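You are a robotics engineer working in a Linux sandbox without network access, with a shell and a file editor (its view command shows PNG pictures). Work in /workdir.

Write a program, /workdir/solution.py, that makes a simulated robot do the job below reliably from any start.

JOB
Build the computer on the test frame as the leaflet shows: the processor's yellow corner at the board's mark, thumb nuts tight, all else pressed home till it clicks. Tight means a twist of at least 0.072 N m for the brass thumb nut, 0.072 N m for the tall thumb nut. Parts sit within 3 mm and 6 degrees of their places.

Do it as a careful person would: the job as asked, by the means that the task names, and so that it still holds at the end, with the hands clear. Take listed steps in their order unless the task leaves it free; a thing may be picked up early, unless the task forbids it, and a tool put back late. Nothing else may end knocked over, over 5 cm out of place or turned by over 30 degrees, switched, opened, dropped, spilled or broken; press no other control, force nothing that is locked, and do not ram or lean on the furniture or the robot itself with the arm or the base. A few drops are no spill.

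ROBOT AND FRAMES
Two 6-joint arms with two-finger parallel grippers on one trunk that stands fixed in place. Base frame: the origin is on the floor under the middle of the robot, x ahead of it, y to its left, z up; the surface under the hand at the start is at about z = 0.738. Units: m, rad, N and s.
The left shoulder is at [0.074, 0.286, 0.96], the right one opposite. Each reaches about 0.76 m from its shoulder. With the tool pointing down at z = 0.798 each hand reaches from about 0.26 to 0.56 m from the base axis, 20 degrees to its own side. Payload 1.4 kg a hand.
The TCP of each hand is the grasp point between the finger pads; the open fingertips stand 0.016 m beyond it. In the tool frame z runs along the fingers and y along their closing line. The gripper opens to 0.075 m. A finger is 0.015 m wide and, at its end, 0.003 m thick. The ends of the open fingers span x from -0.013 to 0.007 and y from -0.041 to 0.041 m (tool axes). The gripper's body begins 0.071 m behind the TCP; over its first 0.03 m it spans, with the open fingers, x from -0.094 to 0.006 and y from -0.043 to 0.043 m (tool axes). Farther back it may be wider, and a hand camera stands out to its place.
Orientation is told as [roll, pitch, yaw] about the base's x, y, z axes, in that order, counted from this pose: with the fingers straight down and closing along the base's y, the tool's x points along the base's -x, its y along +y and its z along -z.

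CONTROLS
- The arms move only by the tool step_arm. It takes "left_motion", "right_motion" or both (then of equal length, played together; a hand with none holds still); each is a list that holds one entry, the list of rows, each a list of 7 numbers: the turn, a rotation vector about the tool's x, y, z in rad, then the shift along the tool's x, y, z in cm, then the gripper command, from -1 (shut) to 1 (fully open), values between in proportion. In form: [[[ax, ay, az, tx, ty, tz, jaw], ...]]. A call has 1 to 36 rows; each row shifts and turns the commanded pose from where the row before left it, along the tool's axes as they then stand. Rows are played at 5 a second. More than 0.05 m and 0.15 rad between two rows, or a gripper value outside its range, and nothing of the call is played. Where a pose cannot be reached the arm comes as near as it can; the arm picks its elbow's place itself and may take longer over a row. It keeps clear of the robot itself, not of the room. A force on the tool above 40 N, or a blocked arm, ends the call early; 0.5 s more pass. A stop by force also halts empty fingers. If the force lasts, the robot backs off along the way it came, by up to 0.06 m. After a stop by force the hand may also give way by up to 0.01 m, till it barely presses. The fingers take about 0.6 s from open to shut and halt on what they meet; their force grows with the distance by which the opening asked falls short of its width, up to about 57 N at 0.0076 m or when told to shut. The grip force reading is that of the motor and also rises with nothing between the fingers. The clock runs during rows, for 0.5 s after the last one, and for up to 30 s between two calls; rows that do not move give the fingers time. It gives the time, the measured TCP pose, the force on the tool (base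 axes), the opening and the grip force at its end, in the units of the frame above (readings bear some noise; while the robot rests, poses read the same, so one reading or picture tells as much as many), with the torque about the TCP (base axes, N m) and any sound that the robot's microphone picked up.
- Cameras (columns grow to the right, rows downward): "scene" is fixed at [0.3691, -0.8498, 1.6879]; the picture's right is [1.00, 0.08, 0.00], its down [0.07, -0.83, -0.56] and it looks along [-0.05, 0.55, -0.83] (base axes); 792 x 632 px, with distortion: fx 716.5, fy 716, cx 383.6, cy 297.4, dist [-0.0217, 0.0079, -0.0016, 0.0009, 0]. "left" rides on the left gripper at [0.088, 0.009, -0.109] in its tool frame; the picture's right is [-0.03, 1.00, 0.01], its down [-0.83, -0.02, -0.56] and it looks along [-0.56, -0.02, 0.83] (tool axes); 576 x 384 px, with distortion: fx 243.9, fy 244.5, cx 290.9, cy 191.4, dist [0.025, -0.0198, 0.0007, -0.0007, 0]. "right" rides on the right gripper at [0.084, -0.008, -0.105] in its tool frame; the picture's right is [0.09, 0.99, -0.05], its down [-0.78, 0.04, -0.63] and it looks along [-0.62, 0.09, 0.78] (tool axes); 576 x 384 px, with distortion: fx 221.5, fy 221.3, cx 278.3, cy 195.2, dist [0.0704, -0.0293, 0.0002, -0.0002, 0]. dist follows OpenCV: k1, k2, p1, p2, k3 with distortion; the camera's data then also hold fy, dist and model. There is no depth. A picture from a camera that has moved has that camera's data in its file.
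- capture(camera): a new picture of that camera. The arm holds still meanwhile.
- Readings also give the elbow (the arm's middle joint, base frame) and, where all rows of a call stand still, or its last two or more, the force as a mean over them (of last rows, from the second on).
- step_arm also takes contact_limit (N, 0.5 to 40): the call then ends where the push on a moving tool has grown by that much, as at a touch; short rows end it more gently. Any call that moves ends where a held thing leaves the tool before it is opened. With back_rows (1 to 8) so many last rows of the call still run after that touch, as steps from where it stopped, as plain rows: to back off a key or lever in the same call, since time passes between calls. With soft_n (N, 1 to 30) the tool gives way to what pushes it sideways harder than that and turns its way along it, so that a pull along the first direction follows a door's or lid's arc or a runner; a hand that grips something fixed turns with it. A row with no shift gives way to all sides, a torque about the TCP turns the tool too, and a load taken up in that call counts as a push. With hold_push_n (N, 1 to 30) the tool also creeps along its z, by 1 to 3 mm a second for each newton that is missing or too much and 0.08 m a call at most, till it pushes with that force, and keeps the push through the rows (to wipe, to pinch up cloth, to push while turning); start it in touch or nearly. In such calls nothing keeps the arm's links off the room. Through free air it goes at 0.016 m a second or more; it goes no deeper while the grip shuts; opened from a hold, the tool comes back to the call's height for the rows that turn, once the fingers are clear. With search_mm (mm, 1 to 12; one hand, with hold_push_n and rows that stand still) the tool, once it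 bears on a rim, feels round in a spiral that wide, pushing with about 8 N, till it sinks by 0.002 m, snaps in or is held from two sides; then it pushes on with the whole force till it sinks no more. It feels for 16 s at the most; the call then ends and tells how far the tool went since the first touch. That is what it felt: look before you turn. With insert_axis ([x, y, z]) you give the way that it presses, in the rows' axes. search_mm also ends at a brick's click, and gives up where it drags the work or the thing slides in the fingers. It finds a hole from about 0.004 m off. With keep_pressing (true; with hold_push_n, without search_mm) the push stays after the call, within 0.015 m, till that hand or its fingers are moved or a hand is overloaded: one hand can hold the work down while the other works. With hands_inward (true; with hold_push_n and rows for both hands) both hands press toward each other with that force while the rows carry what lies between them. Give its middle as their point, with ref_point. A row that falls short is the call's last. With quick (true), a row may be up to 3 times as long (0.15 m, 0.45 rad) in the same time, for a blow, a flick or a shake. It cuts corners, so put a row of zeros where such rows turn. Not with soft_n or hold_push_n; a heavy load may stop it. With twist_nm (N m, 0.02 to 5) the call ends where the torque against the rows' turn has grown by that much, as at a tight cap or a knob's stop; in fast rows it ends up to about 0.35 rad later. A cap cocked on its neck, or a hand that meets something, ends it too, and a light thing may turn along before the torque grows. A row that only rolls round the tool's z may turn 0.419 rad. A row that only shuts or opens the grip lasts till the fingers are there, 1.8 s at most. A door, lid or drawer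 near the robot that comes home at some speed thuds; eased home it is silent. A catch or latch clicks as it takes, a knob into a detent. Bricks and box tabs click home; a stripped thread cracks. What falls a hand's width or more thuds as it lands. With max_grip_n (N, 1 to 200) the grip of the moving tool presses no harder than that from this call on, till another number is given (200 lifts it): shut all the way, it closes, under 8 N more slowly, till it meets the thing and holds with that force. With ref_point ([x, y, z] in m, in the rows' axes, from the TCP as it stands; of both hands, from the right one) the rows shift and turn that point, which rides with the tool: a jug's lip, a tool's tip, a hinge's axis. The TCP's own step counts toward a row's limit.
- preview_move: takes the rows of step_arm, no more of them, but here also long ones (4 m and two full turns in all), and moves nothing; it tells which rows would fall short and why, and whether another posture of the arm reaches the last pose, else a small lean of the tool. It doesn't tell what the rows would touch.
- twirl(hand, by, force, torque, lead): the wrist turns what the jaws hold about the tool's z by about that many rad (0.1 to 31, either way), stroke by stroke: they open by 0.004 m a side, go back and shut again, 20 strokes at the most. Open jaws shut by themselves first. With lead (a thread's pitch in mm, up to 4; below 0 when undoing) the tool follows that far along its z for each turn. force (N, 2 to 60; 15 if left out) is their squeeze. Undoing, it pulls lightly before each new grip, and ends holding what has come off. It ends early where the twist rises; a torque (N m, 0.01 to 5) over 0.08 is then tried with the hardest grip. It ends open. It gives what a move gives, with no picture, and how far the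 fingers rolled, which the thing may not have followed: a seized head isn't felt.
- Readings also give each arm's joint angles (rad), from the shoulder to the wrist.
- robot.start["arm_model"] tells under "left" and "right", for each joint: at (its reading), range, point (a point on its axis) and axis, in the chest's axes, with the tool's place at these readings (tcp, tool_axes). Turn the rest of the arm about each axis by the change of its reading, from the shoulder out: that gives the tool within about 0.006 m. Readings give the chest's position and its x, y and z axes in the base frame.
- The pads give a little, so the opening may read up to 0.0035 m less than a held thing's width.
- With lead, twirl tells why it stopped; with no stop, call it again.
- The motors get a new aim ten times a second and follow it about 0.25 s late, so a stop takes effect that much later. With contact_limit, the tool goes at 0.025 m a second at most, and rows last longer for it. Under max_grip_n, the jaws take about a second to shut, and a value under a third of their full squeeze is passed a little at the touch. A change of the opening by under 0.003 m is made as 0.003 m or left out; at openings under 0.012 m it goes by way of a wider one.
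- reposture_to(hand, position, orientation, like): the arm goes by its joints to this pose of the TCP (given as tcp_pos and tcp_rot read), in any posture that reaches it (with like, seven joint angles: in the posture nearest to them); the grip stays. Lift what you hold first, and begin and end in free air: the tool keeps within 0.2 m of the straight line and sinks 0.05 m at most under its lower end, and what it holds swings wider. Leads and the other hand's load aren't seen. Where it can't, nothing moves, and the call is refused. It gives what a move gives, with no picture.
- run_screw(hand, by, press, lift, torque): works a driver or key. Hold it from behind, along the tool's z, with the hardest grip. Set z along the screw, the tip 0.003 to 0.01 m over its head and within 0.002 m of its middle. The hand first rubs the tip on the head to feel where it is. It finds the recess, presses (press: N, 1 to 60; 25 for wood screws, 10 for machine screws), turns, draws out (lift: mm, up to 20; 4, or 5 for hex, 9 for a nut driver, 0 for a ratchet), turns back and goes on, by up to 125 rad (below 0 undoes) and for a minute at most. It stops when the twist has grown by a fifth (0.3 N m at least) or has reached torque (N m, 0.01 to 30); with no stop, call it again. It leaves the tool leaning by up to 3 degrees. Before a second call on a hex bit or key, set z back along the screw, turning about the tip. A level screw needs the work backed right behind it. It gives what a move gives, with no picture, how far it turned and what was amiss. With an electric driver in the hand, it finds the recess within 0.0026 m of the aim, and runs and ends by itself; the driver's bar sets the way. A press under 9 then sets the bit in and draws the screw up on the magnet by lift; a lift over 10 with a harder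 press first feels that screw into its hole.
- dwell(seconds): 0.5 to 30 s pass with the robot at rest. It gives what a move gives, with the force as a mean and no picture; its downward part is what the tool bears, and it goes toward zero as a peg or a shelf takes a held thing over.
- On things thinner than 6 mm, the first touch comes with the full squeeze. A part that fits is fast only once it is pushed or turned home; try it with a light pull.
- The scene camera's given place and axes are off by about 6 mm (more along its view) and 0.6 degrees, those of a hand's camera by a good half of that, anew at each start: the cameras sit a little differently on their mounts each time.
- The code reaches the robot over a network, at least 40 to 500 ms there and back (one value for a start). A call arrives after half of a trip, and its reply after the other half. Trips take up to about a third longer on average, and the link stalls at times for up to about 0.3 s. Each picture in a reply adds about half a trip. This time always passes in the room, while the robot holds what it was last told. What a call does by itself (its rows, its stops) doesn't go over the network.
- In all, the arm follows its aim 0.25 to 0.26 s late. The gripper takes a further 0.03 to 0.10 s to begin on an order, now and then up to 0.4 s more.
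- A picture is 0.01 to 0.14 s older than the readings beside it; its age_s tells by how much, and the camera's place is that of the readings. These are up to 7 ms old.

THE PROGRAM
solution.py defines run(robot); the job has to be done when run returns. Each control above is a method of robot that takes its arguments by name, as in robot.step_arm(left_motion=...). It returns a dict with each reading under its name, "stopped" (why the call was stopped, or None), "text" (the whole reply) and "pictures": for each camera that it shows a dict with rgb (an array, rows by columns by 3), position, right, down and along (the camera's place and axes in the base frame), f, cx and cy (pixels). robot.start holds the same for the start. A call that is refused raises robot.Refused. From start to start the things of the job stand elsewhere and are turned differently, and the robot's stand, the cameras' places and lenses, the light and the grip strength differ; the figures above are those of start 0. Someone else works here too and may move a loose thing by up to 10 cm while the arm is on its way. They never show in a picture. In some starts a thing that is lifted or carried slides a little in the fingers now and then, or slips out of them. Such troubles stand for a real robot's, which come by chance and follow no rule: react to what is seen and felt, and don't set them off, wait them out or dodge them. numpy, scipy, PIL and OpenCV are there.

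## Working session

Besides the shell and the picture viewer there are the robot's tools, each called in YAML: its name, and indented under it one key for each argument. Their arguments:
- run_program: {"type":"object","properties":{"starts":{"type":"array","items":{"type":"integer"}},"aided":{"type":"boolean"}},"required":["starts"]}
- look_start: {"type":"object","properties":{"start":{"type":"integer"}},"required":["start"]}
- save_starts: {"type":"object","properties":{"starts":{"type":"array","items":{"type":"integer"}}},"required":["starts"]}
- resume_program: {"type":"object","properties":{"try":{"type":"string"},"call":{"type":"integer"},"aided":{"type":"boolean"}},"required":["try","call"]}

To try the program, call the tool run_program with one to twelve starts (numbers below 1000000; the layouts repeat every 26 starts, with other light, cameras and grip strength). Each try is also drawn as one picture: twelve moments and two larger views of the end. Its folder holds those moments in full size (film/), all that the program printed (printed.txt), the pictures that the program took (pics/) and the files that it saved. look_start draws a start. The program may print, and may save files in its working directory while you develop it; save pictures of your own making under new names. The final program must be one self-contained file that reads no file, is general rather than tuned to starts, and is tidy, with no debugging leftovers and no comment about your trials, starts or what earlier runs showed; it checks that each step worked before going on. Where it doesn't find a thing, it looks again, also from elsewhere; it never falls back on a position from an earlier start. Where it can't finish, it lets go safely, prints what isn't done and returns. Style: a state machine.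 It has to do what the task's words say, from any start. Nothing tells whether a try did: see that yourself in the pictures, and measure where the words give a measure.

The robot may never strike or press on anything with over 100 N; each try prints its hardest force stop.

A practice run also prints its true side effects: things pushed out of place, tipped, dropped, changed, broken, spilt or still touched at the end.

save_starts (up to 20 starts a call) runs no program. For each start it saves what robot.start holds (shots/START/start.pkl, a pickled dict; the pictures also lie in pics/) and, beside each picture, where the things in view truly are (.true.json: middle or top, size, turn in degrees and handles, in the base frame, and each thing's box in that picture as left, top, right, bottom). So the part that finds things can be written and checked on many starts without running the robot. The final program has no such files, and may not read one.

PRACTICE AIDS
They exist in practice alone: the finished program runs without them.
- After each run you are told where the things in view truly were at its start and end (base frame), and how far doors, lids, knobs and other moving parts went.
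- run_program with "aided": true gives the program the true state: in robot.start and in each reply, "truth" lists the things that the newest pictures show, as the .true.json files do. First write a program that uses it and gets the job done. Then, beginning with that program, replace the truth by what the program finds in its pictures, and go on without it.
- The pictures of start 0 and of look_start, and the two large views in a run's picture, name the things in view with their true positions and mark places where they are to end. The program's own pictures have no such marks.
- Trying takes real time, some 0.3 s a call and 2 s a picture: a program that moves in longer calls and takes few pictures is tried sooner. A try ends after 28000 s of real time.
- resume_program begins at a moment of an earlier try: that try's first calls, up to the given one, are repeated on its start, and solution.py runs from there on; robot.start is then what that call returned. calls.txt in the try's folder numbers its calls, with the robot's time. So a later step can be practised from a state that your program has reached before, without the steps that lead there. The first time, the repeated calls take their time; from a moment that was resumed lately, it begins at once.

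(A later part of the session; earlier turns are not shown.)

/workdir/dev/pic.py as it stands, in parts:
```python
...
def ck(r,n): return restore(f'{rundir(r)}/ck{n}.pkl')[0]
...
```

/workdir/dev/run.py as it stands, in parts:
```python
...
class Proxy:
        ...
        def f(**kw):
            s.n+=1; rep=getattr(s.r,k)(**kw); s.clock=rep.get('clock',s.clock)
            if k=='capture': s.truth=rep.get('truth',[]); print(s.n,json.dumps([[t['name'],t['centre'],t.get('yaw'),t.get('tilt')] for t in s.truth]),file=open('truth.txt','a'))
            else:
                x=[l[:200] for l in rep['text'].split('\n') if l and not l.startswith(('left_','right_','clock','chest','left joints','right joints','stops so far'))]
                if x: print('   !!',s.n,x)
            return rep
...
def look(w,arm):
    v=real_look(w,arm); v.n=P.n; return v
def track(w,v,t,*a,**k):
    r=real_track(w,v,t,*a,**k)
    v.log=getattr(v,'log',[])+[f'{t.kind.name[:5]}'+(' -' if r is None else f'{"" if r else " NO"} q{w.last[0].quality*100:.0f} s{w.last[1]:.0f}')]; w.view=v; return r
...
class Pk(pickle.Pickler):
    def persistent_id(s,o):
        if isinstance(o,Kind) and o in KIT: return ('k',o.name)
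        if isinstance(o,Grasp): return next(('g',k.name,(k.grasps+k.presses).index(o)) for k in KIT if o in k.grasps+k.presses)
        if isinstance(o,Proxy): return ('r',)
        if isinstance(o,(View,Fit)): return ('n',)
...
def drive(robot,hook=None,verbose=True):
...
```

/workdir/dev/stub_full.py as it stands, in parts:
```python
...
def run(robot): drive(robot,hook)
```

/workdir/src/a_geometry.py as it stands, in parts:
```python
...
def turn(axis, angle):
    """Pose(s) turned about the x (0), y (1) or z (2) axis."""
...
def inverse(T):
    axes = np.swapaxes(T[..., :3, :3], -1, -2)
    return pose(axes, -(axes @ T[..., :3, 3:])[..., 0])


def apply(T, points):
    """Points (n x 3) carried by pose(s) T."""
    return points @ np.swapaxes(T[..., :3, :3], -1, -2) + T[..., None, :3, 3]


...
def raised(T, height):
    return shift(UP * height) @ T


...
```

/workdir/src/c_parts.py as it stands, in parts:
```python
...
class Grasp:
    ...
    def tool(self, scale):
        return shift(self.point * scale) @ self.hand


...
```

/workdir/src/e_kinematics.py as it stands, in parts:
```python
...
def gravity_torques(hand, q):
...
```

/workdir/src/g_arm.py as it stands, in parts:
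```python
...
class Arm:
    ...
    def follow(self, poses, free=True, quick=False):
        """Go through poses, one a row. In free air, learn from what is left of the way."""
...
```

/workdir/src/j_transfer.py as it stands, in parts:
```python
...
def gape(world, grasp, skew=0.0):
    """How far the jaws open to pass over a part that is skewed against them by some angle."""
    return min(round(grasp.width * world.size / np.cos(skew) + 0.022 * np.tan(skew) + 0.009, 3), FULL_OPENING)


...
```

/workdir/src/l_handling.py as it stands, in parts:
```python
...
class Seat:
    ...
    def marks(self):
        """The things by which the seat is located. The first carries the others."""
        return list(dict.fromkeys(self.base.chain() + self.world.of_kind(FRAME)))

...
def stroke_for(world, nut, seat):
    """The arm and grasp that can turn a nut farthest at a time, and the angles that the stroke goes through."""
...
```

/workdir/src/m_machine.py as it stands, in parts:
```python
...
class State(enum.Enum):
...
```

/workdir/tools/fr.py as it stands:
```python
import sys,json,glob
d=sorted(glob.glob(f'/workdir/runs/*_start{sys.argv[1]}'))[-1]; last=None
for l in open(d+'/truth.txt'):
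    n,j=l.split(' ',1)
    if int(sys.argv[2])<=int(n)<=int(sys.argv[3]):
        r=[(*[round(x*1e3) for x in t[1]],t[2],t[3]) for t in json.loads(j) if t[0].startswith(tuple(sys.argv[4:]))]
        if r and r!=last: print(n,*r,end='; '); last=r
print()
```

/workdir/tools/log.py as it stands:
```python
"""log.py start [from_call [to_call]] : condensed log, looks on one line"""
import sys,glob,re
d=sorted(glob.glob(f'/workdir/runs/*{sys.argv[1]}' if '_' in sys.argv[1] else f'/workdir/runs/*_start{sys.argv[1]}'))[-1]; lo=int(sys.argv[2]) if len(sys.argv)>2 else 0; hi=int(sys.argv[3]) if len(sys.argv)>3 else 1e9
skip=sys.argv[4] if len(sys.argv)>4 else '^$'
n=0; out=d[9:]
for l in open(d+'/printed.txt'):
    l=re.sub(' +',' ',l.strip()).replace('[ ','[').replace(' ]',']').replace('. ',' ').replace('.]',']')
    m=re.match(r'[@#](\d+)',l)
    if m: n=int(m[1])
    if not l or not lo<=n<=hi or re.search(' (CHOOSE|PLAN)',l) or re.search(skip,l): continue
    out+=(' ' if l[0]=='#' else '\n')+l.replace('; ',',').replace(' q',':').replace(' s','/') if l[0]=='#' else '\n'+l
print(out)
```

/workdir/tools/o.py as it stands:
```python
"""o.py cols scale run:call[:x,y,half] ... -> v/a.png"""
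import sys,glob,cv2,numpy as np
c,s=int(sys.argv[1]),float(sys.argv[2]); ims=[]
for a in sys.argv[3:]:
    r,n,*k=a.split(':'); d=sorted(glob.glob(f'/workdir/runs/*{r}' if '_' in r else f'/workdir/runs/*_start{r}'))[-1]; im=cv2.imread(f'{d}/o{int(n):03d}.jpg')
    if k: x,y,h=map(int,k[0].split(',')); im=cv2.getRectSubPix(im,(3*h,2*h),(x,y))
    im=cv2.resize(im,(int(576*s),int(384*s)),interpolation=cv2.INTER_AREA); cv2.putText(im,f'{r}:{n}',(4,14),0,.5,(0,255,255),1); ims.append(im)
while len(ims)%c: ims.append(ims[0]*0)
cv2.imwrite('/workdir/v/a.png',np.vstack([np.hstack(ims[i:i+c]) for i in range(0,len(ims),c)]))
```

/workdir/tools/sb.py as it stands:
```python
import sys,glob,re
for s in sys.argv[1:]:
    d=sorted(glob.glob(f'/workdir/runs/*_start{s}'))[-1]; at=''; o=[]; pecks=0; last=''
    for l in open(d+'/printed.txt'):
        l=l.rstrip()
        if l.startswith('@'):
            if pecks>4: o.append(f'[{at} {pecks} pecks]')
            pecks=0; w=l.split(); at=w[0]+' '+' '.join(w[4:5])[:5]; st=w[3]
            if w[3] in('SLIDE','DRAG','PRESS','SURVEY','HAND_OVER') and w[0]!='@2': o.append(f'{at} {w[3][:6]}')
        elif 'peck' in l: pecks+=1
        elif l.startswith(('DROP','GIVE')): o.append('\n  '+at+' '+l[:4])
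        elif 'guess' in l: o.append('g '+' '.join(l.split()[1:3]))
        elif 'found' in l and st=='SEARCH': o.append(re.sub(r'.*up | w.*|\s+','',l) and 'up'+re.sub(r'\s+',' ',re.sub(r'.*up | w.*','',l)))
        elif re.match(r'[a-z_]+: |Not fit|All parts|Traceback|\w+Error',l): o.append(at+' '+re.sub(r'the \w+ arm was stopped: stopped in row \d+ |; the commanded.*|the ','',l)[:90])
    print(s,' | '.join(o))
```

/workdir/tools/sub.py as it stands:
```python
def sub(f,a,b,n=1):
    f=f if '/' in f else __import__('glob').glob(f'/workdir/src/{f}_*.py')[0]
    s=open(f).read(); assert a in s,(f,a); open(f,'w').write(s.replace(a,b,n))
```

```bash
cd /workdir && python - <<'E'
import sys; sys.path[:0]=['tools']
from sub import sub
sub('/workdir/dev/run.py','''for k in KIT if o in k.grasps+k.presses)''','''for k in KIT if o in k.grasps+k.presses),None)''')
sub('/workdir/dev/run.py','''return next(('g',''','''return next((('g',''')
E
awk '$1>=455 && $1<=482' runs/070_start487/moves.txt | sed 's/| bias[^|]*//'; echo; awk '$1>=520 && $1<=552' runs/070_start487/moves.txt | sed 's/| bias[^|]*//' | tail -14; python tools/log.py 487 454 563 | cut -c1-300
```

```text
455 l q 976 -45 250 -170 -15 -11 | lag 1 -9 5 10 12 12 | op 21.3 F 1.9 3.0 1.5
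456 r q 537 1052 -752 -141 328 1765 | lag 6 34 -25 14 8 2 | op 21.0 F 2.0 0.8 1.6
458 r q 568 1004 -611 -251 332 1735 | lag 5 -4 -15 11 5 -3 | op 21.0 F 1.4 0.1 -0.6
459 r q 565 1007 -607 -244 332 1744 | lag -1 32 -37 20 6 4 | op 21.0 F -5.5 -3.1 -0.5
460 r q 566 1013 -612 -250 333 1744 | lag 1 27 -30 12 5 2 | op 21.0 F -7.0 -2.9 -0.1
462 r q 563 1041 -590 -304 332 1740 | lag -3 30 -16 13 -5 -5 | op 21.0 F 0.5 0.5 1.8
464 r q 566 1042 -590 -299 318 1731 | lag 0 30 -32 21 -8 -2 | op 21.0 F -9.3 -5.3 1.1
465 r q 564 1047 -597 -297 323 1735 | lag -3 26 -26 15 5 7 | op 21.0 F -7.1 -4.3 -0.7
466 r q 566 1047 -603 -296 321 1737 | lag 0 -4 -20 7 -2 5 | op 21.0 F -5.7 -3.3 -0.4
467 r q 565 1047 -601 -300 321 1736 | lag -2 -8 -7 10 -2 5 | op 21.0 F 3.7 2.6 0.1
468 r q 564 1046 -601 -295 321 1737 | lag -2 -7 -7 5 -2 5 | op 11.2 F 3.6 2.6 -0.2
469 r q 647 1036 -572 -337 -391 -1674 | lag -3 26 -18 18 26 -3 | op 10.9 F -9.6 -8.6 1.9
470 r q 642 1037 -573 -335 -375 -1676 | lag 2 25 -17 17 9 -1 | op 20.6 F -7.0 -4.8 1.0
471 r q 559 1053 -600 -293 316 1740 | lag 5 22 -23 18 4 7 | op 20.6 F -7.9 -5.0 0.6
473 r q 571 1048 -594 -303 330 1742 | lag 5 -13 -5 12 5 3 | op 20.6 F 12.1 7.0 -1.5
474 r q 568 1042 -587 -295 330 1742 | lag 5 -10 -12 19 2 -1 | op 20.6 F 11.4 6.3 -1.3
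475 r q 570 1043 -586 -304 331 1742 | lag 3 -10 -13 27 1 -2 | op 11.5 F 6.7 3.5 0.0
476 r q 648 1029 -552 -349 -401 -1677 | lag 3 26 -32 29 34 -1 | op 11.2 F -6.0 -7.3 0.5
477 r q 650 1033 -559 -342 -379 -1676 | lag 1 22 -25 22 12 -2 | op 21.0 F -10.6 -9.6 -0.2
478 r q 559 1045 -599 -278 291 1731 | lag 10 23 -17 -1 28 14 | op 21.0 F -1.5 -1.5 0.3
480 r q 576 1039 -574 -312 328 1721 | lag 4 -16 -10 8 8 -5 | op 21.0 F 4.0 2.3 -1.3
481 r q 574 1030 -570 -317 328 1723 | lag -2 -11 -11 10 9 3 | op 21.0 F 6.8 3.9 -1.5
482 r q 573 1029 -567 -321 330 1724 | lag -1 -10 -14 14 7 2 | op 11.5 F 7.8 5.6 0.3

537 r q 656 1020 -546 -335 -394 -1707 | lag 7 32 -37 28 50 -15 | op 11.5 F 1.4 -1.0 1.8
538 r q 658 1022 -549 -331 -359 -1717 | lag 5 29 -34 23 15 -5 | op 21.3 F -5.2 -4.7 0.3
539 r q 571 1056 -632 -220 302 1883 | lag 12 32 -27 8 16 4 | op 21.3 F 0.1 -1.2 0.7
541 r q 591 1053 -609 -253 330 1866 | lag 3 -15 -9 8 8 -8 | op 21.3 F 4.9 3.7 -1.3
542 r q 585 1042 -597 -250 323 1859 | lag -4 -4 -23 22 -6 -2 | op 21.3 F 6.8 5.4 -0.8
543 r q 585 1037 -588 -260 322 1858 | lag -4 0 -32 33 -5 0 | op 11.5 F 6.8 4.4 0.3
544 r q 660 1028 -562 -311 -398 -1738 | lag 5 21 -14 8 52 0 | op 11.2 F -9.4 -9.6 0.3
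545 r q 660 1029 -562 -313 -354 -1738 | lag 5 20 -14 9 7 1 | op 21.3 F -3.6 -3.8 0.1
546 r q 570 1036 -597 -227 261 1852 | lag 18 41 -39 0 54 18 | op 21.0 F -6.5 -8.1 1.6
548 r q 593 1050 -606 -254 327 1855 | lag 1 27 -30 11 9 13 | op 21.3 F -10.3 -5.8 -0.1
549 r q 585 1050 -606 -255 321 1864 | lag -4 26 -29 26 -6 7 | op 21.3 F 0.8 2.0 1.2
550 r q 585 1051 -606 -248 319 1862 | lag -4 26 -30 19 -3 9 | op 11.5 F -2.7 -0.1 1.9
551 r q 661 1028 -556 -319 -388 -1733 | lag 4 21 -20 18 39 -6 | op 11.2 F -8.6 -9.4 -0.5
552 r q 661 1032 -563 -314 -363 -1736 | lag 4 18 -13 13 15 -3 | op 21.3 F -4.9 -5.8 1.3
runs/070_start487 #454 l mainb:61/8,test:81/1,brass:70/17
sits [8.9 29.4 -2.4 -1 0.2 3.7]
@454 t715 real1100 TIGHTEN brass thumb nut
stroke right 20.0 190.0 #457 r mainb:68/709,test:67/32,brass:66/17 #461 r mainb:69/41,test:78/11 #463 r mainb:68/13,test:76/9 #472 r mainb:67/25,test:76/10 #479 r mainb:68/62,test:77/6 #486 r mainb:70/29,test:77/7
tighten: the jaws missed the brass thumb nut
@489 t778 real1158 RECOVER brass thumb nut #494 r mainb:74/18
@494 t787 real1164 CHECK brass thumb nut #495 r mainb:74/1,test:84/10,brass:70/7
sits [-4.1 -11.8 0.7 -0.7 0.3 3.8]
@495 t787 real1165 TIGHTEN brass thumb nut
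stroke right 20.0 200.0 #497 r mainb:67/92,test:74/8,brass:61/8 #502 r mainb:67/58,test:75/8 #506 r mainb:70/11,test:61/3
twist 1.6 0.002 #526 r mainb:70/35,test:76/5 #533 r mainb:67/15,test:67/4 #540 r mainb:68/53,test:75/3 #547 r mainb:67/7,test:78/5 #554 r mainb:68/11,test:76/4
tighten: the jaws missed the brass thumb nut
@557 t882 real1281 RECOVER brass thumb nut #562 r mainb:74/40
@562 t892 real1289 CHECK brass thumb nut #563 r mainb:74/1,test:84/5,brass:71/4
sits [-7.2 -8.7 -0.4 -0.5 0.3 3.1]
@563 t892 real1290 TIGHTEN brass thumb nut
stroke right 20.0 200.0
```

```bash
cd /workdir && awk '($1>=483 && $1<=489) || ($1>=553 && $1<=557)' runs/070_start487/moves.txt | sed 's/| bias[^|]*//'; rm -f v/a.png; python tools/o.py 3 1 487:463 487:479 487:486 487:547 487:554 487:1287; python tools/fr.py 487 454 760 mainboard | cut -c1-900
```

```text
483 r q 650 1023 -550 -344 -399 -1684 | lag 5 30 -34 29 38 -11 | op 11.2 F -0.6 -1.2 -0.3
484 r q 650 1024 -550 -341 -373 -1686 | lag 5 28 -33 26 12 -9 | op 21.3 F -4.9 -5.0 0.4
485 r q 560 1025 -571 -272 271 1710 | lag 13 32 -27 -22 48 19 | op 21.0 F -10.9 -9.2 3.2
487 r q 560 1024 -569 -274 274 1705 | lag 24 29 -7 -40 65 11 | op 21.0 F -6.6 -8.7 3.8
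488 r q 560 1023 -568 -275 273 1705 | lag 26 31 -7 -45 72 12 | op 21.0 F -1.2 -4.6 3.8
489 r q 561 1023 -566 -319 274 1709 | lag 24 31 -9 -1 71 8 | op 0.0 F -2.1 -4.8 3.7
553 r q 570 1046 -612 -204 261 1855 | lag 17 31 -23 -22 55 16 | op 21.0 F -3.3 -6.0 2.4
555 r q 569 1045 -611 -206 262 1855 | lag 24 30 -6 -37 73 14 | op 20.6 F 6.5 -1.4 5.1
556 r q 570 1045 -611 -206 263 1857 | lag 27 31 -6 -43 78 14 | op 20.6 F 0.7 -6.6 5.8
557 r q 572 1045 -610 -239 272 1862 | lag 25 32 -6 -10 69 9 | op 0.0 F 3.1 -3.1 4.0
454 (516, 53, 782, -84.0, 0); 479 (515, 53, 782, -85.0, 0); 486 (514, 53, 782, -85.0, 0); 526 (513, 54, 782, -86.0, 0); 540 (512, 54, 782, -86.0, 0); 547 (511, 54, 782, -87.0, 0); 596 (510, 55, 782, -87.0, 0); 603 (509, 56, 782, -88.0, 0); 610 (508, 56, 782, -89.0, 0); 617 (507, 56, 782, -89.0, 0); 656 (506, 57, 782, -90.0, 0); 710 (505, 58, 782, -90.0, 0); 733 (504, 59, 782, -91.0, 0); 756 (503, 60, 782, -92.0, 0); 
```

View /workdir/v/a.png

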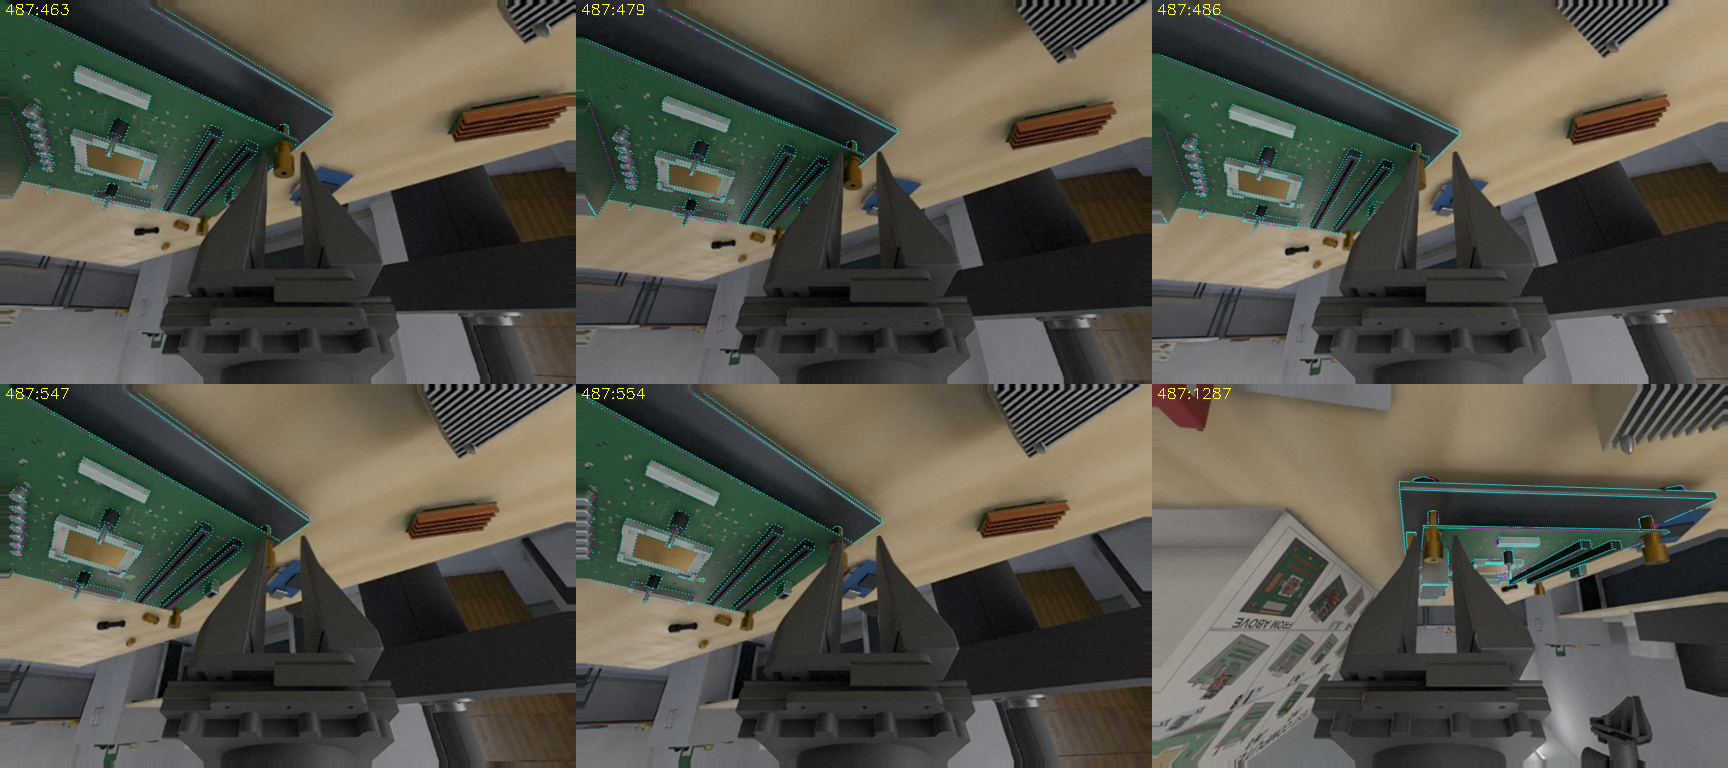

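```bash
cd /workdir && cat > solution.py <<'E'
import sys; sys.path[:0]=['/workdir/dev']
from run import *
def hook(b,state):
    w,seat,nut=b.world,b.seat,b.thing
    arm,grasp,angles=stroke_for(w,nut,seat)
    hand=lambda a:raised(seat.T,.022)@turn(2,a)@grasp.tool(w.size)
    print(arm.hand,grasp.lean/DEG,np.ptp(angles)/DEG)
    arm.jaws=gape(w,grasp); go(w,arm,hand(angles[0])); A=np.linspace(angles[0],angles[-1],5); prev=A[0]
    for a in [*A,*A[-2::-1],*A[1:],*A[-2::-1]]:
        arm.follow(hand(np.linspace(prev,a,6)),free=False,quick=True); prev=a
        e=lambda:(apply(inverse(seat.T)@arm.T,grasp.bite[None])[0]-apply(inverse(seat.T)@hand(a),grasp.bite[None])[0])*1e3
        e0=e(); v=w.look(arm); [w.track(v,m) for m in seat.marks()]
        print('%4.0f'%(a/DEG),'believed',e0.round(1),'seen',e().round(1),v.log,'unf',(arm.unforeseen.value*1e3).round(1),'off',(arm.offsets.value*1e3).round(0),(arm.mount.T[:3,3]*1e3).round(1))
    return State.DONE
def run(robot): drive(robot,hook)
E
```

```text
(no output)
```

resume_program:
  try: "070_start487"
  call: 454
  aided: true

```text
start 487: the program ran to its end; ended at 762 s after 36 calls; force stops 0; side effects: the hand isn't clear of tc nut1; picture: runs/071_start487/film.png
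truly, at the start (base frame, m): test frame middle [0.517, 0.052, 0.76], turned -84.0 degrees; mainboard middle [0.607, 0.396, 0.757], turned -86.0 degrees; processor middle [0.406, -0.364, 0.755], turned -152.0 degrees; heat sink middle [0.449, -0.167, 0.759], turned -175.0 degrees; brass thumb nut middle [0.365, 0.192, 0.748], turned -23.0 degrees; brass thumb nut middle [0.326, -0.213, 0.748], turned -155.0 degrees; brass thumb nut middle [0.425, 0.223, 0.748], turned 157.0 degrees; brass thumb nut middle [0.406, 0.356, 0.748], turned 95.0 degrees; storage module middle [0.34, -0.128, 0.749], turned 145.0 degrees; tall thumb nut middle [0.457, 0.283, 0.748], turned -129.0 degrees; tall thumb nut middle [0.437, -0.256, 0.748], turned -52.0 degrees; cooling fan middle [0.337, -0.282, 0.749], turned -148.0 degrees; fan guard middle [0.432, -0.492, 0.747], turned 93.0 degrees; memory module middle [0.572, -0.236, 0.762], turned -111.0 degrees; memory module middle [0.603, -0.248, 0.762], turned 69.0 degrees; network card middle [0.357, 0.022, 0.747], turned -73.0 degrees
truly, at the end (base frame, m): test frame middle [0.517, 0.052, 0.76], turned -84.0 degrees; mainboard middle [0.516, 0.053, 0.782], turned -84.0 degrees; processor middle [0.406, -0.364, 0.755], turned -152.0 degrees; heat sink middle [0.449, -0.167, 0.759], turned -175.0 degrees; brass thumb nut middle [0.433, 0.12, 0.778], turned -84.0 degrees; brass thumb nut middle [0.449, -0.031, 0.782], turned 163.0 degrees; brass thumb nut middle [0.425, 0.223, 0.748], turned 157.0 degrees; brass thumb nut middle [0.406, 0.356, 0.748], turned 95.0 degrees; storage module middle [0.34, -0.128, 0.749], turned 145.0 degrees; tall thumb nut middle [0.457, 0.283, 0.748], turned -129.0 degrees; tall thumb nut middle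 [0.437, -0.256, 0.748], turned -52.0 degrees; cooling fan middle [0.337, -0.282, 0.749], turned -148.0 degrees; fan guard middle [0.432, -0.492, 0.747], turned 93.0 degrees; memory module middle [0.572, -0.237, 0.762], turned -111.0 degrees; memory module middle [0.603, -0.248, 0.762], turned 69.0 degrees; network card middle [0.357, 0.022, 0.747], turned -73.0 degrees
```

```bash
cd /workdir; grep . runs/071*/printed.txt | tr -s ' ' | cut -c1-220
```

```text
resume (np.float64(0.09000000000000119), '/workdir/runs/070_start487/ck454.pkl', 454)
right 20.0 190.0
 350 believed [-0.3 0. 1.1] seen [-12.5 -3.8 -0.8] ['mainb q67 s688', 'test q68 s8'] unf [-0.1 1.9 1.5 0.7 -0.4 -0.2] off [ 23. 1. 4. -106. 19. -3.] [ 85.6 -1.7 -109.4]
 302 believed [ 0.2 -1.1 2.9] seen [12.2 3.7 4.2] ['mainb q68 s228', 'test q73 s31'] unf [-0.1 -0.8 -0.9 -0.5 -0. -0. ] off [ 21. 1. 5. -106. 19. -3.] [ 85.5 -1.7 -109.4]
 255 believed [ 1.8 -0.7 2.5] seen [ 2.4 -1. 2.6] ['mainb q69 s2', 'test q74 s6'] unf [ 0.4 -0.7 -0.8 -0.4 0. -0.1] off [ 21. 1. 5. -106. 19. -3.] [ 85.5 -1.7 -109.4]
 208 believed [1.3 0.1 1.6] seen [0.6 0.3 2. ] ['mainb q67 s6', 'test q76 s14'] unf [-1. -1.1 -0.8 -0.4 0.3 -0.4] off [ 20. 1. 5. -106. 19. -2.] [ 85.5 -1.7 -109.4]
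 160 believed [2.9 1.5 1. ] seen [-3.2 -2.1 -0.6] ['mainb q72 s330', 'test q79 s6'] unf [-0.6 1.3 1.3 0.7 0.6 0.1] off [ 19. 1. 5. -106. 19. -2.] [ 85.5 -1.7 -109.4]
 208 believed [ 1. -1.6 3.5] seen [7.4 2.4 4.4] ['mainb q65 s168', 'test q74 s6'] unf [-0. -0.6 -0.7 -0.5 0.2 0. ] off [ 20. 1. 5. -107. 19. -3.] [ 85.5 -1.7 -109.4]
 255 believed [2.4 0.5 1.5] seen [ 3.1 -0.2 2.1] ['mainb q69 s6', 'test q74 s7'] unf [ 0.9 -1. -1.1 -0.9 -0.3 0.2] off [ 20. 1. 5. -107. 19. -2.] [ 85.5 -1.7 -109.4]
 302 believed [1.6 0.4 0.9] seen [-1.5 -0.7 0.4] ['mainb q69 s20', 'test q74 s26'] unf [-2. -0. -0.2 -0.5 -0.3 -0.2] off [ 21. 1. 5. -107. 19. -2.] [ 85.5 -1.7 -109.4]
 350 believed [2.7 1.1 0.7] seen [-6.1 -2.4 -1. ] ['mainb q69 s439', 'test q69 s8'] unf [-1.6 1.7 1.4 0.4 -0.2 -0.1] off [ 21. 1. 5. -107. 19. -2.] [ 85.5 -1.7 -109.4]
 302 believed [ 0.4 -1. 2.8] seen [10.8 4.2 3.7] ['mainb q68 s265', 'test q71 s4'] unf [-0.1 -0.6 -0.6 -0.1 -0. -0. ] off [ 20. 1. 5. -107. 19. -2.] [ 85.5 -1.7 -109.4]
 255 believed [ 0.6 -0.3 2.8] seen [ 1.6 -0.6 3.2] ['mainb q69 s4', 'test q74 s13'] unf [ 0.9 -0.8 -0.7 -0.1 0.1 0. ] off [ 21. 2. 5. -107. 19. -2.] [ 85.5 -1.7 -109.5]
 208 believed [0.3 0.4 1.5] seen [-0.5 0.5 1.9] ['mainb q69 s6', 'test q75 s13'] unf [-0.8 -1.2 -0.9 -0.4 0.2 0. ] off [ 20. 1. 5. -107. 19. -1.] [ 85.5 -1.7 -109.5]
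 160 believed [2.6 0.5 1.3] seen [-4.1 -3.3 -0.3] ['mainb q71 s344', 'test q76 s3'] unf [-0.4 1.3 1.3 0.7 0.3 0.1] off [ 20. 1. 5. -108. 19. -1.] [ 85.5 -1.6 -109.5]
 208 believed [-0.8 -1.5 2.5] seen [4.5 3. 3.4] ['mainb q65 s179', 'test q72 s14'] unf [ 0.1 -0.6 -0.7 -0.3 0.1 0.1] off [ 21. 2. 5. -108. 19. -1.] [ 85.5 -1.7 -109.5]
 255 believed [2.2 0.3 0.6] seen [ 4.7 -0.9 1.2] ['mainb q70 s10', 'test q74 s10'] unf [ 2.5 -1. -1. -0.7 0.1 -0.1] off [ 22. 2. 5. -108. 19. -1.] [ 85.5 -1.7 -109.5]
 302 believed [0.3 0.9 1.2] seen [-2.2 -0.4 0.9] ['mainb q71 s17', 'test q75 s12'] unf [-1.3 -0.3 -0.4 -0.8 -0.3 -0.1] off [ 22. 2. 5. -108. 19. -1.] [ 85.5 -1.6 -109.5]
 350 believed [1.9 1.2 1.1] seen [-6. -1.7 -0.7] ['mainb q68 s392', 'test q74 s13'] unf [-1. 1.6 1.3 0.2 -0.2 -0.1] off [ 22. 2. 5. -108. 19. -1.] [ 85.5 -1.6 -109.5]
END @490 t762 real34 MB121 
```

```bash
cd /workdir && sed -n '/^def link_poses/,/^def joints_for/p;/^def gravity_torques/,$p' src/e_kinematics.py; sed -n 5,18p src/e_kinematics.py; python - <<'E'
import sys; sys.path[:0]=['/workdir/dev']
from pic import *
for l in list(open('runs/071_start487/moves.txt'))[1:11]:
    m=l.split(); q=np.array(m[3:9],float)/1e3; print(m[0],q,'pitch %.2f'%q[1:4].sum(),gravity_torques('right',q).round(2))
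for r in sorted(glob.glob('runs/070_*')):
    n=max(int(f.split('ck')[-1][:-4]) for f in glob.glob(r+'/ck*.pkl') if int(f.split('ck')[-1][:-4])<850); w=ck(r[5:],n).world
    print(r[-3:],*[' off %s sag %s lash %s'%((a.offsets.value*1e3).round().astype(int)[1:5],(a.sag.value*1e3).round(1)[1:5],(a.lash.value*1e3).round(1)[3:5]) for a in w.arms])
E
```

```text
def link_poses(hand, q):
    """Poses of the six links and of the tool."""
    poses = [shift(SHOULDER[hand])]
    for k in range(6):
        poses.append(poses[-1] @ shift(LINKS[k]) @ turn(AXES[k], q[..., k]))
    return poses[1:] + [poses[-1] @ WRIST_TO_TOOL]


def tool_pose(hand, q):
    return link_poses(hand, q)[-1]


def joints_for(hand, T):
def gravity_torques(hand, q):
    poses = link_poses(hand, q)
    torques = np.zeros(6)
    for link, mass, middle in LINK_MASSES:
        place = poses[link][:3] @ (*middle, 1)
        for k in range(1, link + 1):
            lever, axis = place - poses[k][:3, 3], poses[k][:3, AXES[k]]
            torques[k] += 9.81 * mass * (lever[0] * axis[1] - lever[1] * axis[0])
    return torques
# ---------------------------------------------------------------------------------------------

SHOULDER = {"left": np.array([0.06, 0.3, 0.96]), "right": np.array([0.06, -0.3, 0.96])}
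LINKS = [(0, 0, 0), (0.02, 0, 0), (0, 0, 0.264), (0.245, 0, 0.06), (0, 0, -0.074), (0, 0, 0)]
AXES = [2, 1, 1, 1, 0, 2]
DOWN = turn(1, np.pi)
WRIST_TO_TOOL = shift((-0.044, 0, -0.1663)) @ DOWN
LOWEST = np.array([-2.58, -1.536, -1.536, -3.107, -1.536, -2.059])
HIGHEST = np.array([2.58, 2.059, 1.483, -0.035, 1.536, 2.059])
STIFFNESS = np.array([80.0, 80.0, 80.0, 10.0, 10.0, 10.0])
LINK_MASSES = [(1, 1.47, (0, 0, 0.13)), (2, 0.98, (0.12, 0, 0.055)), (3, 0.47, (0, 0, -0.05)),
               (4, 0.4, (0, 0, 0)), (5, 0.75, (0, 0, -0.07))]


456 [ 0.549  1.066 -0.719 -0.191  0.331  1.749] pitch 0.16 [ 0.   12.54  5.01 -0.24 -0.17 -0.  ]
457 [ 0.546  1.068 -0.721 -0.189  0.331  1.751] pitch 0.16 [ 0.   12.55  5.01 -0.24 -0.17 -0.  ]
459 [ 0.578  0.834 -0.283 -0.697  0.254  0.85 ] pitch -0.15 [ 0.   11.68  5.3   0.23 -0.13 -0.  ]
461 [ 0.591  0.81  -0.223 -0.852 -0.005  0.03 ] pitch -0.26 [ 0.   11.67  5.44  0.41  0.    0.  ]
463 [ 0.618  0.862 -0.325 -0.694 -0.269 -0.789] pitch -0.16 [ 0.   11.87  5.34  0.24  0.14  0.  ]
465 [ 0.634  1.037 -0.662 -0.245 -0.37  -1.665] pitch 0.13 [ 0.   12.45  5.04 -0.2   0.18  0.  ]
467 [ 0.625  0.836 -0.29  -0.707 -0.269 -0.796] pitch -0.16 [ 0.   11.72  5.33  0.25  0.14  0.  ]
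469 [ 0.585  0.815 -0.232 -0.84   0.002  0.033] pitch -0.26 [ 0.   11.7   5.43  0.4  -0.    0.  ]
471 [ 0.554  0.875 -0.348 -0.662  0.259  0.866] pitch -0.14 [ 0.   11.93  5.32  0.21 -0.13 -0.  ]
473 [ 0.557  1.053 -0.693 -0.201  0.325  1.74 ] pitch 0.16 [ 0.   12.48  5.   -0.25 -0.16  0.  ]
477  off [ -9  -7 -25 -31] sag [0.7 0.3 8.  6.9] lash [0.3 0.6]  off [-11  -6  58   1] sag [1.  0.7 9.7 7.5] lash [0.4 1.2]
480  off [  9  -4   3 -16] sag [0.6 0.9 7.5 9.5] lash [0.5 0.5]  off [ 5  5 16  0] sag [0.6 0.1 9.6 6.3] lash [0.8 0.5]
482  off [-3  0  6 43] sag [ 1.  -0.1 10.6 10.2] lash [-0.   0.8]  off [ 14  -4  27 -26] sag [ 0.7  0.5  9.3 10.1] lash [0.6 0.9]
486  off [  1   2 -52   1] sag [0.5 0.3 9.1 7.1] lash [0.2 0.7]  off [  6 -13  61  45] sag [0.7 1.1 9.7 4.7] lash [0.5 1.1]
487  off [  9   2 -46  24] sag [0.7 0.8 6.  8.6] lash [0.7 0.9]  off [   1    6 -111   18] sag [1.4 0.5 7.3 6.4] lash [-0.1  0.7]
488  off [ 3 -1 23 25] sag [ 0.6  0.2  7.7 10.3] lash [0.7 0.6]  off [  2   4 -57  -9] sag [0.7 0.4 6.1 5.5] lash [0.2 1.3]
490  off [ 2  0 72 25] sag [ 1.2  0.2  9.4 11.5] lash [0.5 0.2]  off [ 5 -3 15 -3] sag [0.8 0.4 6.4 4.8] lash [0.7 1.4]
493  off [  6   2  56 -28] sag [ 1.  -0.   8.8 14. ] lash [0.8 0.5]  off [  6 -10  61  23] sag [0.9 0.9 8.  4.9] lash [0.3 1.5]
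494  off [ 11   1  41 -20] sag [0.4 0.9 7.6 6.5] lash [1.  0.6]  off [  3  -7   4 -14] sag [ 0.8  0.2  8.5 10.9] lash [0.2 1. ]
496  off [  4  -1   6 -15] sag [0.7 1.1 8.1 8.6] lash [0.5 0.3]  off [  9  -1 -80 -10] sag [1.  1.  5.5 5.5] lash [0.2 0.5]
498  off [ -1  -7 -26 -53] sag [0.7 0.7 5.8 7.5] lash [0.3 1. ]  off [  8  -9  -8 -32] sag [0.6 0.2 7.3 8.9] lash [0.2 0.7]
501  off [  5   2 -19   3] sag [0.7 0.4 9.4 9.5] lash [0.1 0.7]  off [ -9   3 -63  26] sag [0.9 0.7 7.2 6. ] lash [-0.1  1. ]
```

```bash
cd /workdir && cp dev/stub_full.py solution.py && cat solution.py && wc -l src/* && cat dev/run.py && python tools/sb.py 477
```

```text
import sys; sys.path[:0]=['/workdir/dev']
from run import *
def hook(b,state):
    if b.seat.setbacks>=9 and state is not State.RECOVER: return State.DONE
def run(robot): drive(robot,hook)
   107 src/a_geometry.py
   141 src/b_solids.py
   242 src/c_parts.py
   358 src/d_vision.py
     9 src/doc.txt
    63 src/e_kinematics.py
   118 src/f_estimate.py
   247 src/g_arm.py
   220 src/h_world.py
   179 src/i_motion.py
   330 src/j_transfer.py
   301 src/k_finding.py
   670 src/l_handling.py
   375 src/m_machine.py
  3360 total
"""runs the state machine with logs, overlays and checkpoints"""
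import sys; sys.path[:0]=['/workdir/dev','/workdir/tools']
from h import *
import glob,json
class Proxy:
    def __init__(s,r,n=0): s.r=r; s.n=n; s.start=r.start; s.Refused=r.Refused; s.clock=r.start['clock']; s.truth=[]; s.peak=0
    def __getattr__(s,k):
        def f(**kw):
            s.n+=1; rep=getattr(s.r,k)(**kw); s.clock=rep.get('clock',s.clock)
            if k=='capture': s.truth=rep.get('truth',[]); print(s.n,json.dumps([[t['name'],t['centre'],t.get('yaw'),t.get('tilt')] for t in s.truth]),file=open('truth.txt','a'))
            else:
                x=[l[:200] for l in rep['text'].split('\n') if l and not l.startswith(('left_','right_','clock','chest','left joints','right joints','stops so far'))]
                if x: print('   !!',s.n,x)
            return rep
        return f
def trace(*a): print('  ',*[x.round(1) if isinstance(x,np.ndarray) else '%.1f'%x if isinstance(x,float) else x for x in a],flush=True)
core.trace=trace; P=None
real_look,real_track=World.look,World.track
def look(w,arm):
    v=real_look(w,arm); v.n=P.n; return v
def track(w,v,t,*a,**k):
    r=real_track(w,v,t,*a,**k)
    v.log=getattr(v,'log',[])+[f'{t.kind.name[:5]}'+(' -' if r is None else f'{"" if r else " NO"} q{w.last[0].quality*100:.0f} s{w.last[1]:.0f}')]; w.view=v; return r
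real_inspect=core.inspect
def logged(w,arm,things):
    v=w.view; print(f'     #{v.n}',arm.hand[0],'; '.join(v.log),flush=True)
    cv2.imwrite(f'o{v.n:03d}.jpg',draw(w,v,[t for t in things if t.found]))
def inspect(w,arm,*things):
    r=real_inspect(w,arm,*things); logged(w,arm,things); return r
core.logged=logged
World.look,World.track,core.inspect=look,track,inspect
real_take=Arm.take
def take_(a,rep):
    real_take(a,rep)
    if hasattr(a,'command') and P: c=joints_for(a.hand,a.command)[0]; i=lambda v:' '.join('%d'%x for x in (v*1e3).round()); print(P.n,a.hand[0],'q',i(a.q),'| lag',i(c-a.q),'| bias',i(a.bias),'| op %.1f F'%(a.opening*1e3),*rep[a.hand+'_force'],file=open('moves.txt','a'))
Arm.take=take_
class Pk(pickle.Pickler):
    def persistent_id(s,o):
        if isinstance(o,Kind) and o in KIT: return ('k',o.name)
        if isinstance(o,Grasp): return next((('g',k.name,(k.grasps+k.presses).index(o)) for k in KIT if o in k.grasps+k.presses),None)
        if isinstance(o,Proxy): return ('r',)
        if isinstance(o,(View,Fit)): return ('n',)
class Un(pickle.Unpickler):
    def find_class(s,m,n): return Setback if n=='Refused' else super().find_class(m,n)
    def persistent_load(s,p):
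        if p[0]=='r': return P
        if p[0]=='n': return None
        k=next(k for k in KIT if k.name==p[1]); return k if p[0]=='k' else (k.grasps+k.presses)[p[2]]
DEFAULTS=dict(denied=False,wobble=.5,calls=0,synced=-99,balked=[],seated=False,hint=None,stopped=False,home=None,wound=0,weight=0.,load_middle=np.zeros(3))
def restore(path):
    b,s=Un(open(path,'rb')).load()
    for a in b.world.arms:
        if hasattr(a,'wood'): a.woods=[a.wood]*10
    for t in b.world.things: t.__dict__.setdefault('guise',t.kind)
    for t in b.world.things: t.evidence=np.r_[t.evidence,np.full(len(t.kind.lookalikes)-len(t.evidence),t.evidence.min())]
    return b,s
def drive(robot,hook=None,verbose=True):
    global P
    P=Proxy(robot); t0=time.time()
    if type(robot).__name__=='Mock' and hasattr(robot,'ck_'):
        b,state=restore(robot.ck_); robot.w=b.world
        for a in b.world.arms: robot.T[a.hand]=a.command
        for o in b.world.things+b.world.arms+b.seats+[b]:
            for k,v in DEFAULTS.items(): o.__dict__.setdefault(k,v)
    elif robot.start['clock']>1:
        c=robot.start['clock']; q=robot.start['left_joint angles']+robot.start['right_joint angles']; best=None
        for f in glob.glob('/workdir/runs/*/ck.txt'):
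            for l in open(f):
                n,ck,*qq=map(float,l.split()); d=abs(np.array(qq)-q).max()*100+abs(ck-c)*.02
                if best is None or d<best[0]: best=d,f.replace('ck.txt',f'ck{int(n)}.pkl'),int(n)
        print('resume',best); b,state=restore(best[1]); P.n=best[2]
        for o in b.world.things+b.world.arms+b.seats+[b]:
            for k,v in DEFAULTS.items(): o.__dict__.setdefault(k,v)
    else: b,state=Builder(P),State.SURVEY
    b.mishaps=(Setback,P.Refused)
    try:
        while state is not State.DONE:
            for a in b.world.arms: a.reply={k:v for k,v in a.reply.items() if k!='pictures'}
            if not os.path.exists(f'ck{P.n}.pkl') and (robot.start['clock']<=1 or P.n>best[2]):
                Pk(open(f'ck{P.n}.pkl','wb')).dump((b,state))
                print(P.n,P.clock,*np.concatenate([np.insert(a.q*JOINT_SIGNS[a.hand]+JOINT_ZEROS,2,0) for a in b.world.arms]).round(4),file=open('ck.txt','a'))
            if hook: state=hook(b,state) or state
            if state is State.DONE: break
            print(f'@{P.n} t{P.clock:.0f} real{time.time()-t0:.0f} {state.name}',b.thing.kind.name if b.thing and state is not State.CHOOSE else '',getattr(b.thing,'note','') if state is State.TAKE else '',flush=True)
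            was=state; state=b.step(state)
            if was in (State.FIND,State.SEARCH) and b.thing.parent: print('   found',(b.thing.middle*1e3).round(),'up',b.thing.T[2,:3].round(1),'w%.2f c%.0f'%(b.thing.weight,b.thing.certainty))
            if was is State.SURVEY: print('   scale %.3f'%b.world.size,'missing',[t.kind.name for t in b.world.things if not t.parent])
    except Exception: traceback.print_exc(file=sys.stdout)
    print(f'END @{P.n} t{P.clock:.0f} real{time.time()-t0:.0f} MB{__import__("resource").getrusage(0).ru_maxrss//1024}','\n'*2500)
def layout_of(robot):
    from truth import truth
    c=lambda T:np.array([t['centre'][:2] for t in T if t['name']=='test frame']).ravel()
    return min(range(26),key=lambda n:abs(c(truth(n))-c(robot.start['truth'])).sum())
def plan_hook(only=None,stop=(),loose=(),limit=9):
    """only: numbers of the seats to do; loose: seats whose nuts are not tightened"""
    def hook(b,state):
        if state is State.SURVEY and only is not None:
            for k,s in enumerate(b.seats[:max(only)]): s.done|=k not in only
        if only is not None and b.seats[max(only)].done and max(only)<15: return State.DONE
        if state is State.TIGHTEN and b.seats.index(b.seat) in loose: b.seat.tight=True; b.seat.wound=12; return State.CHECK
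        if state in stop or b.seat.setbacks>=limit and state is not State.RECOVER: return State.DONE
    return hook
def drop_hook(only,drops,seed,limit=7,loose=(1,2,3,4,8,9)):
    """drops the parts of these seats once, somewhere on their way"""
    base=plan_hook(only,loose=loose,limit=99); rng=np.random.default_rng(seed); done=set()
    def hook(b,state):
        k=b.seats.index(b.seat); w=b.world
        if b.seat.setbacks>=limit and state is not State.RECOVER and not b.seat.done:
            print('GIVE UP',b.seat.kind.name); b.seat.done=True; b.seat.setbacks=0; b.seat.part=b.thing
            for s in b.seats:
                if s.base.kind is b.seat.kind or s.base.kind is FAN and b.seat.kind is SINK: s.done=True
            try:
                if isinstance(b.thing.parent,Arm): discard(w,b.thing)
            except Setback: pass
            return State.CHOOSE
        if state is State.INSERT and k in drops and k not in done and hasattr(P.r,'dwell'):
            done.add(k); t=b.thing; a=t.parent; f=rng.uniform(.2,1.1); h=rng.uniform(.09,.16)
            goal=b.seat.T@b.leg.way@inverse(t.pose.T); T=a.pose_at(a.angles(a.T)*(1-min(f,1))+a.angles(goal)*min(f,1))
            T=lifted(a,T,w.level+h); T2=T@turn(1,rng.uniform(-.5,.5))@turn(0,rng.uniform(-.4,.4)); T=T2 if a.room(T2)>.05 else T
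            try:
                go(w,a,T); op=a.opening; print('DROP',t.kind.name,(t.middle*1e3).round(),flush=True); a.grip(min(op+.012,.075)); a.grip(0); w.look(a)
            except Setback as e: print('drop:',e)
            b.seat.setbacks+=1; t.failures[a.hand,b.leg.grasp]+=1
            return State.RECOVER
        return base(b,state)
    return hook
477 [@155 brass 16 pecks] | [@361 brass 5 pecks] | [@575 brass 6 pecks] | @780 mainb SLIDE | [@1282 proce 14 pecks] | @1347 proce PRESS | [@1445 tall 6 pecks] | @1948 memor insert: something keeps memory module far above its seat | [@1948 memor 5 pecks] | @2018 memor HAND_O | @2042 memor HAND_O | @2042 memor hand_over: left arm was stopped: out of reach | @2078 memor insert: mainboard does not show where it was | @2095 memor insert: mainboard does not show where it was | @2113 memor HAND_O | @2134 memor HAND_O | @2162 memor insert: mainboard does not show where it was | @2180 memor insert: mainboard does not show where it was | @2197 memor HAND_O | @2219 memor HAND_O
```

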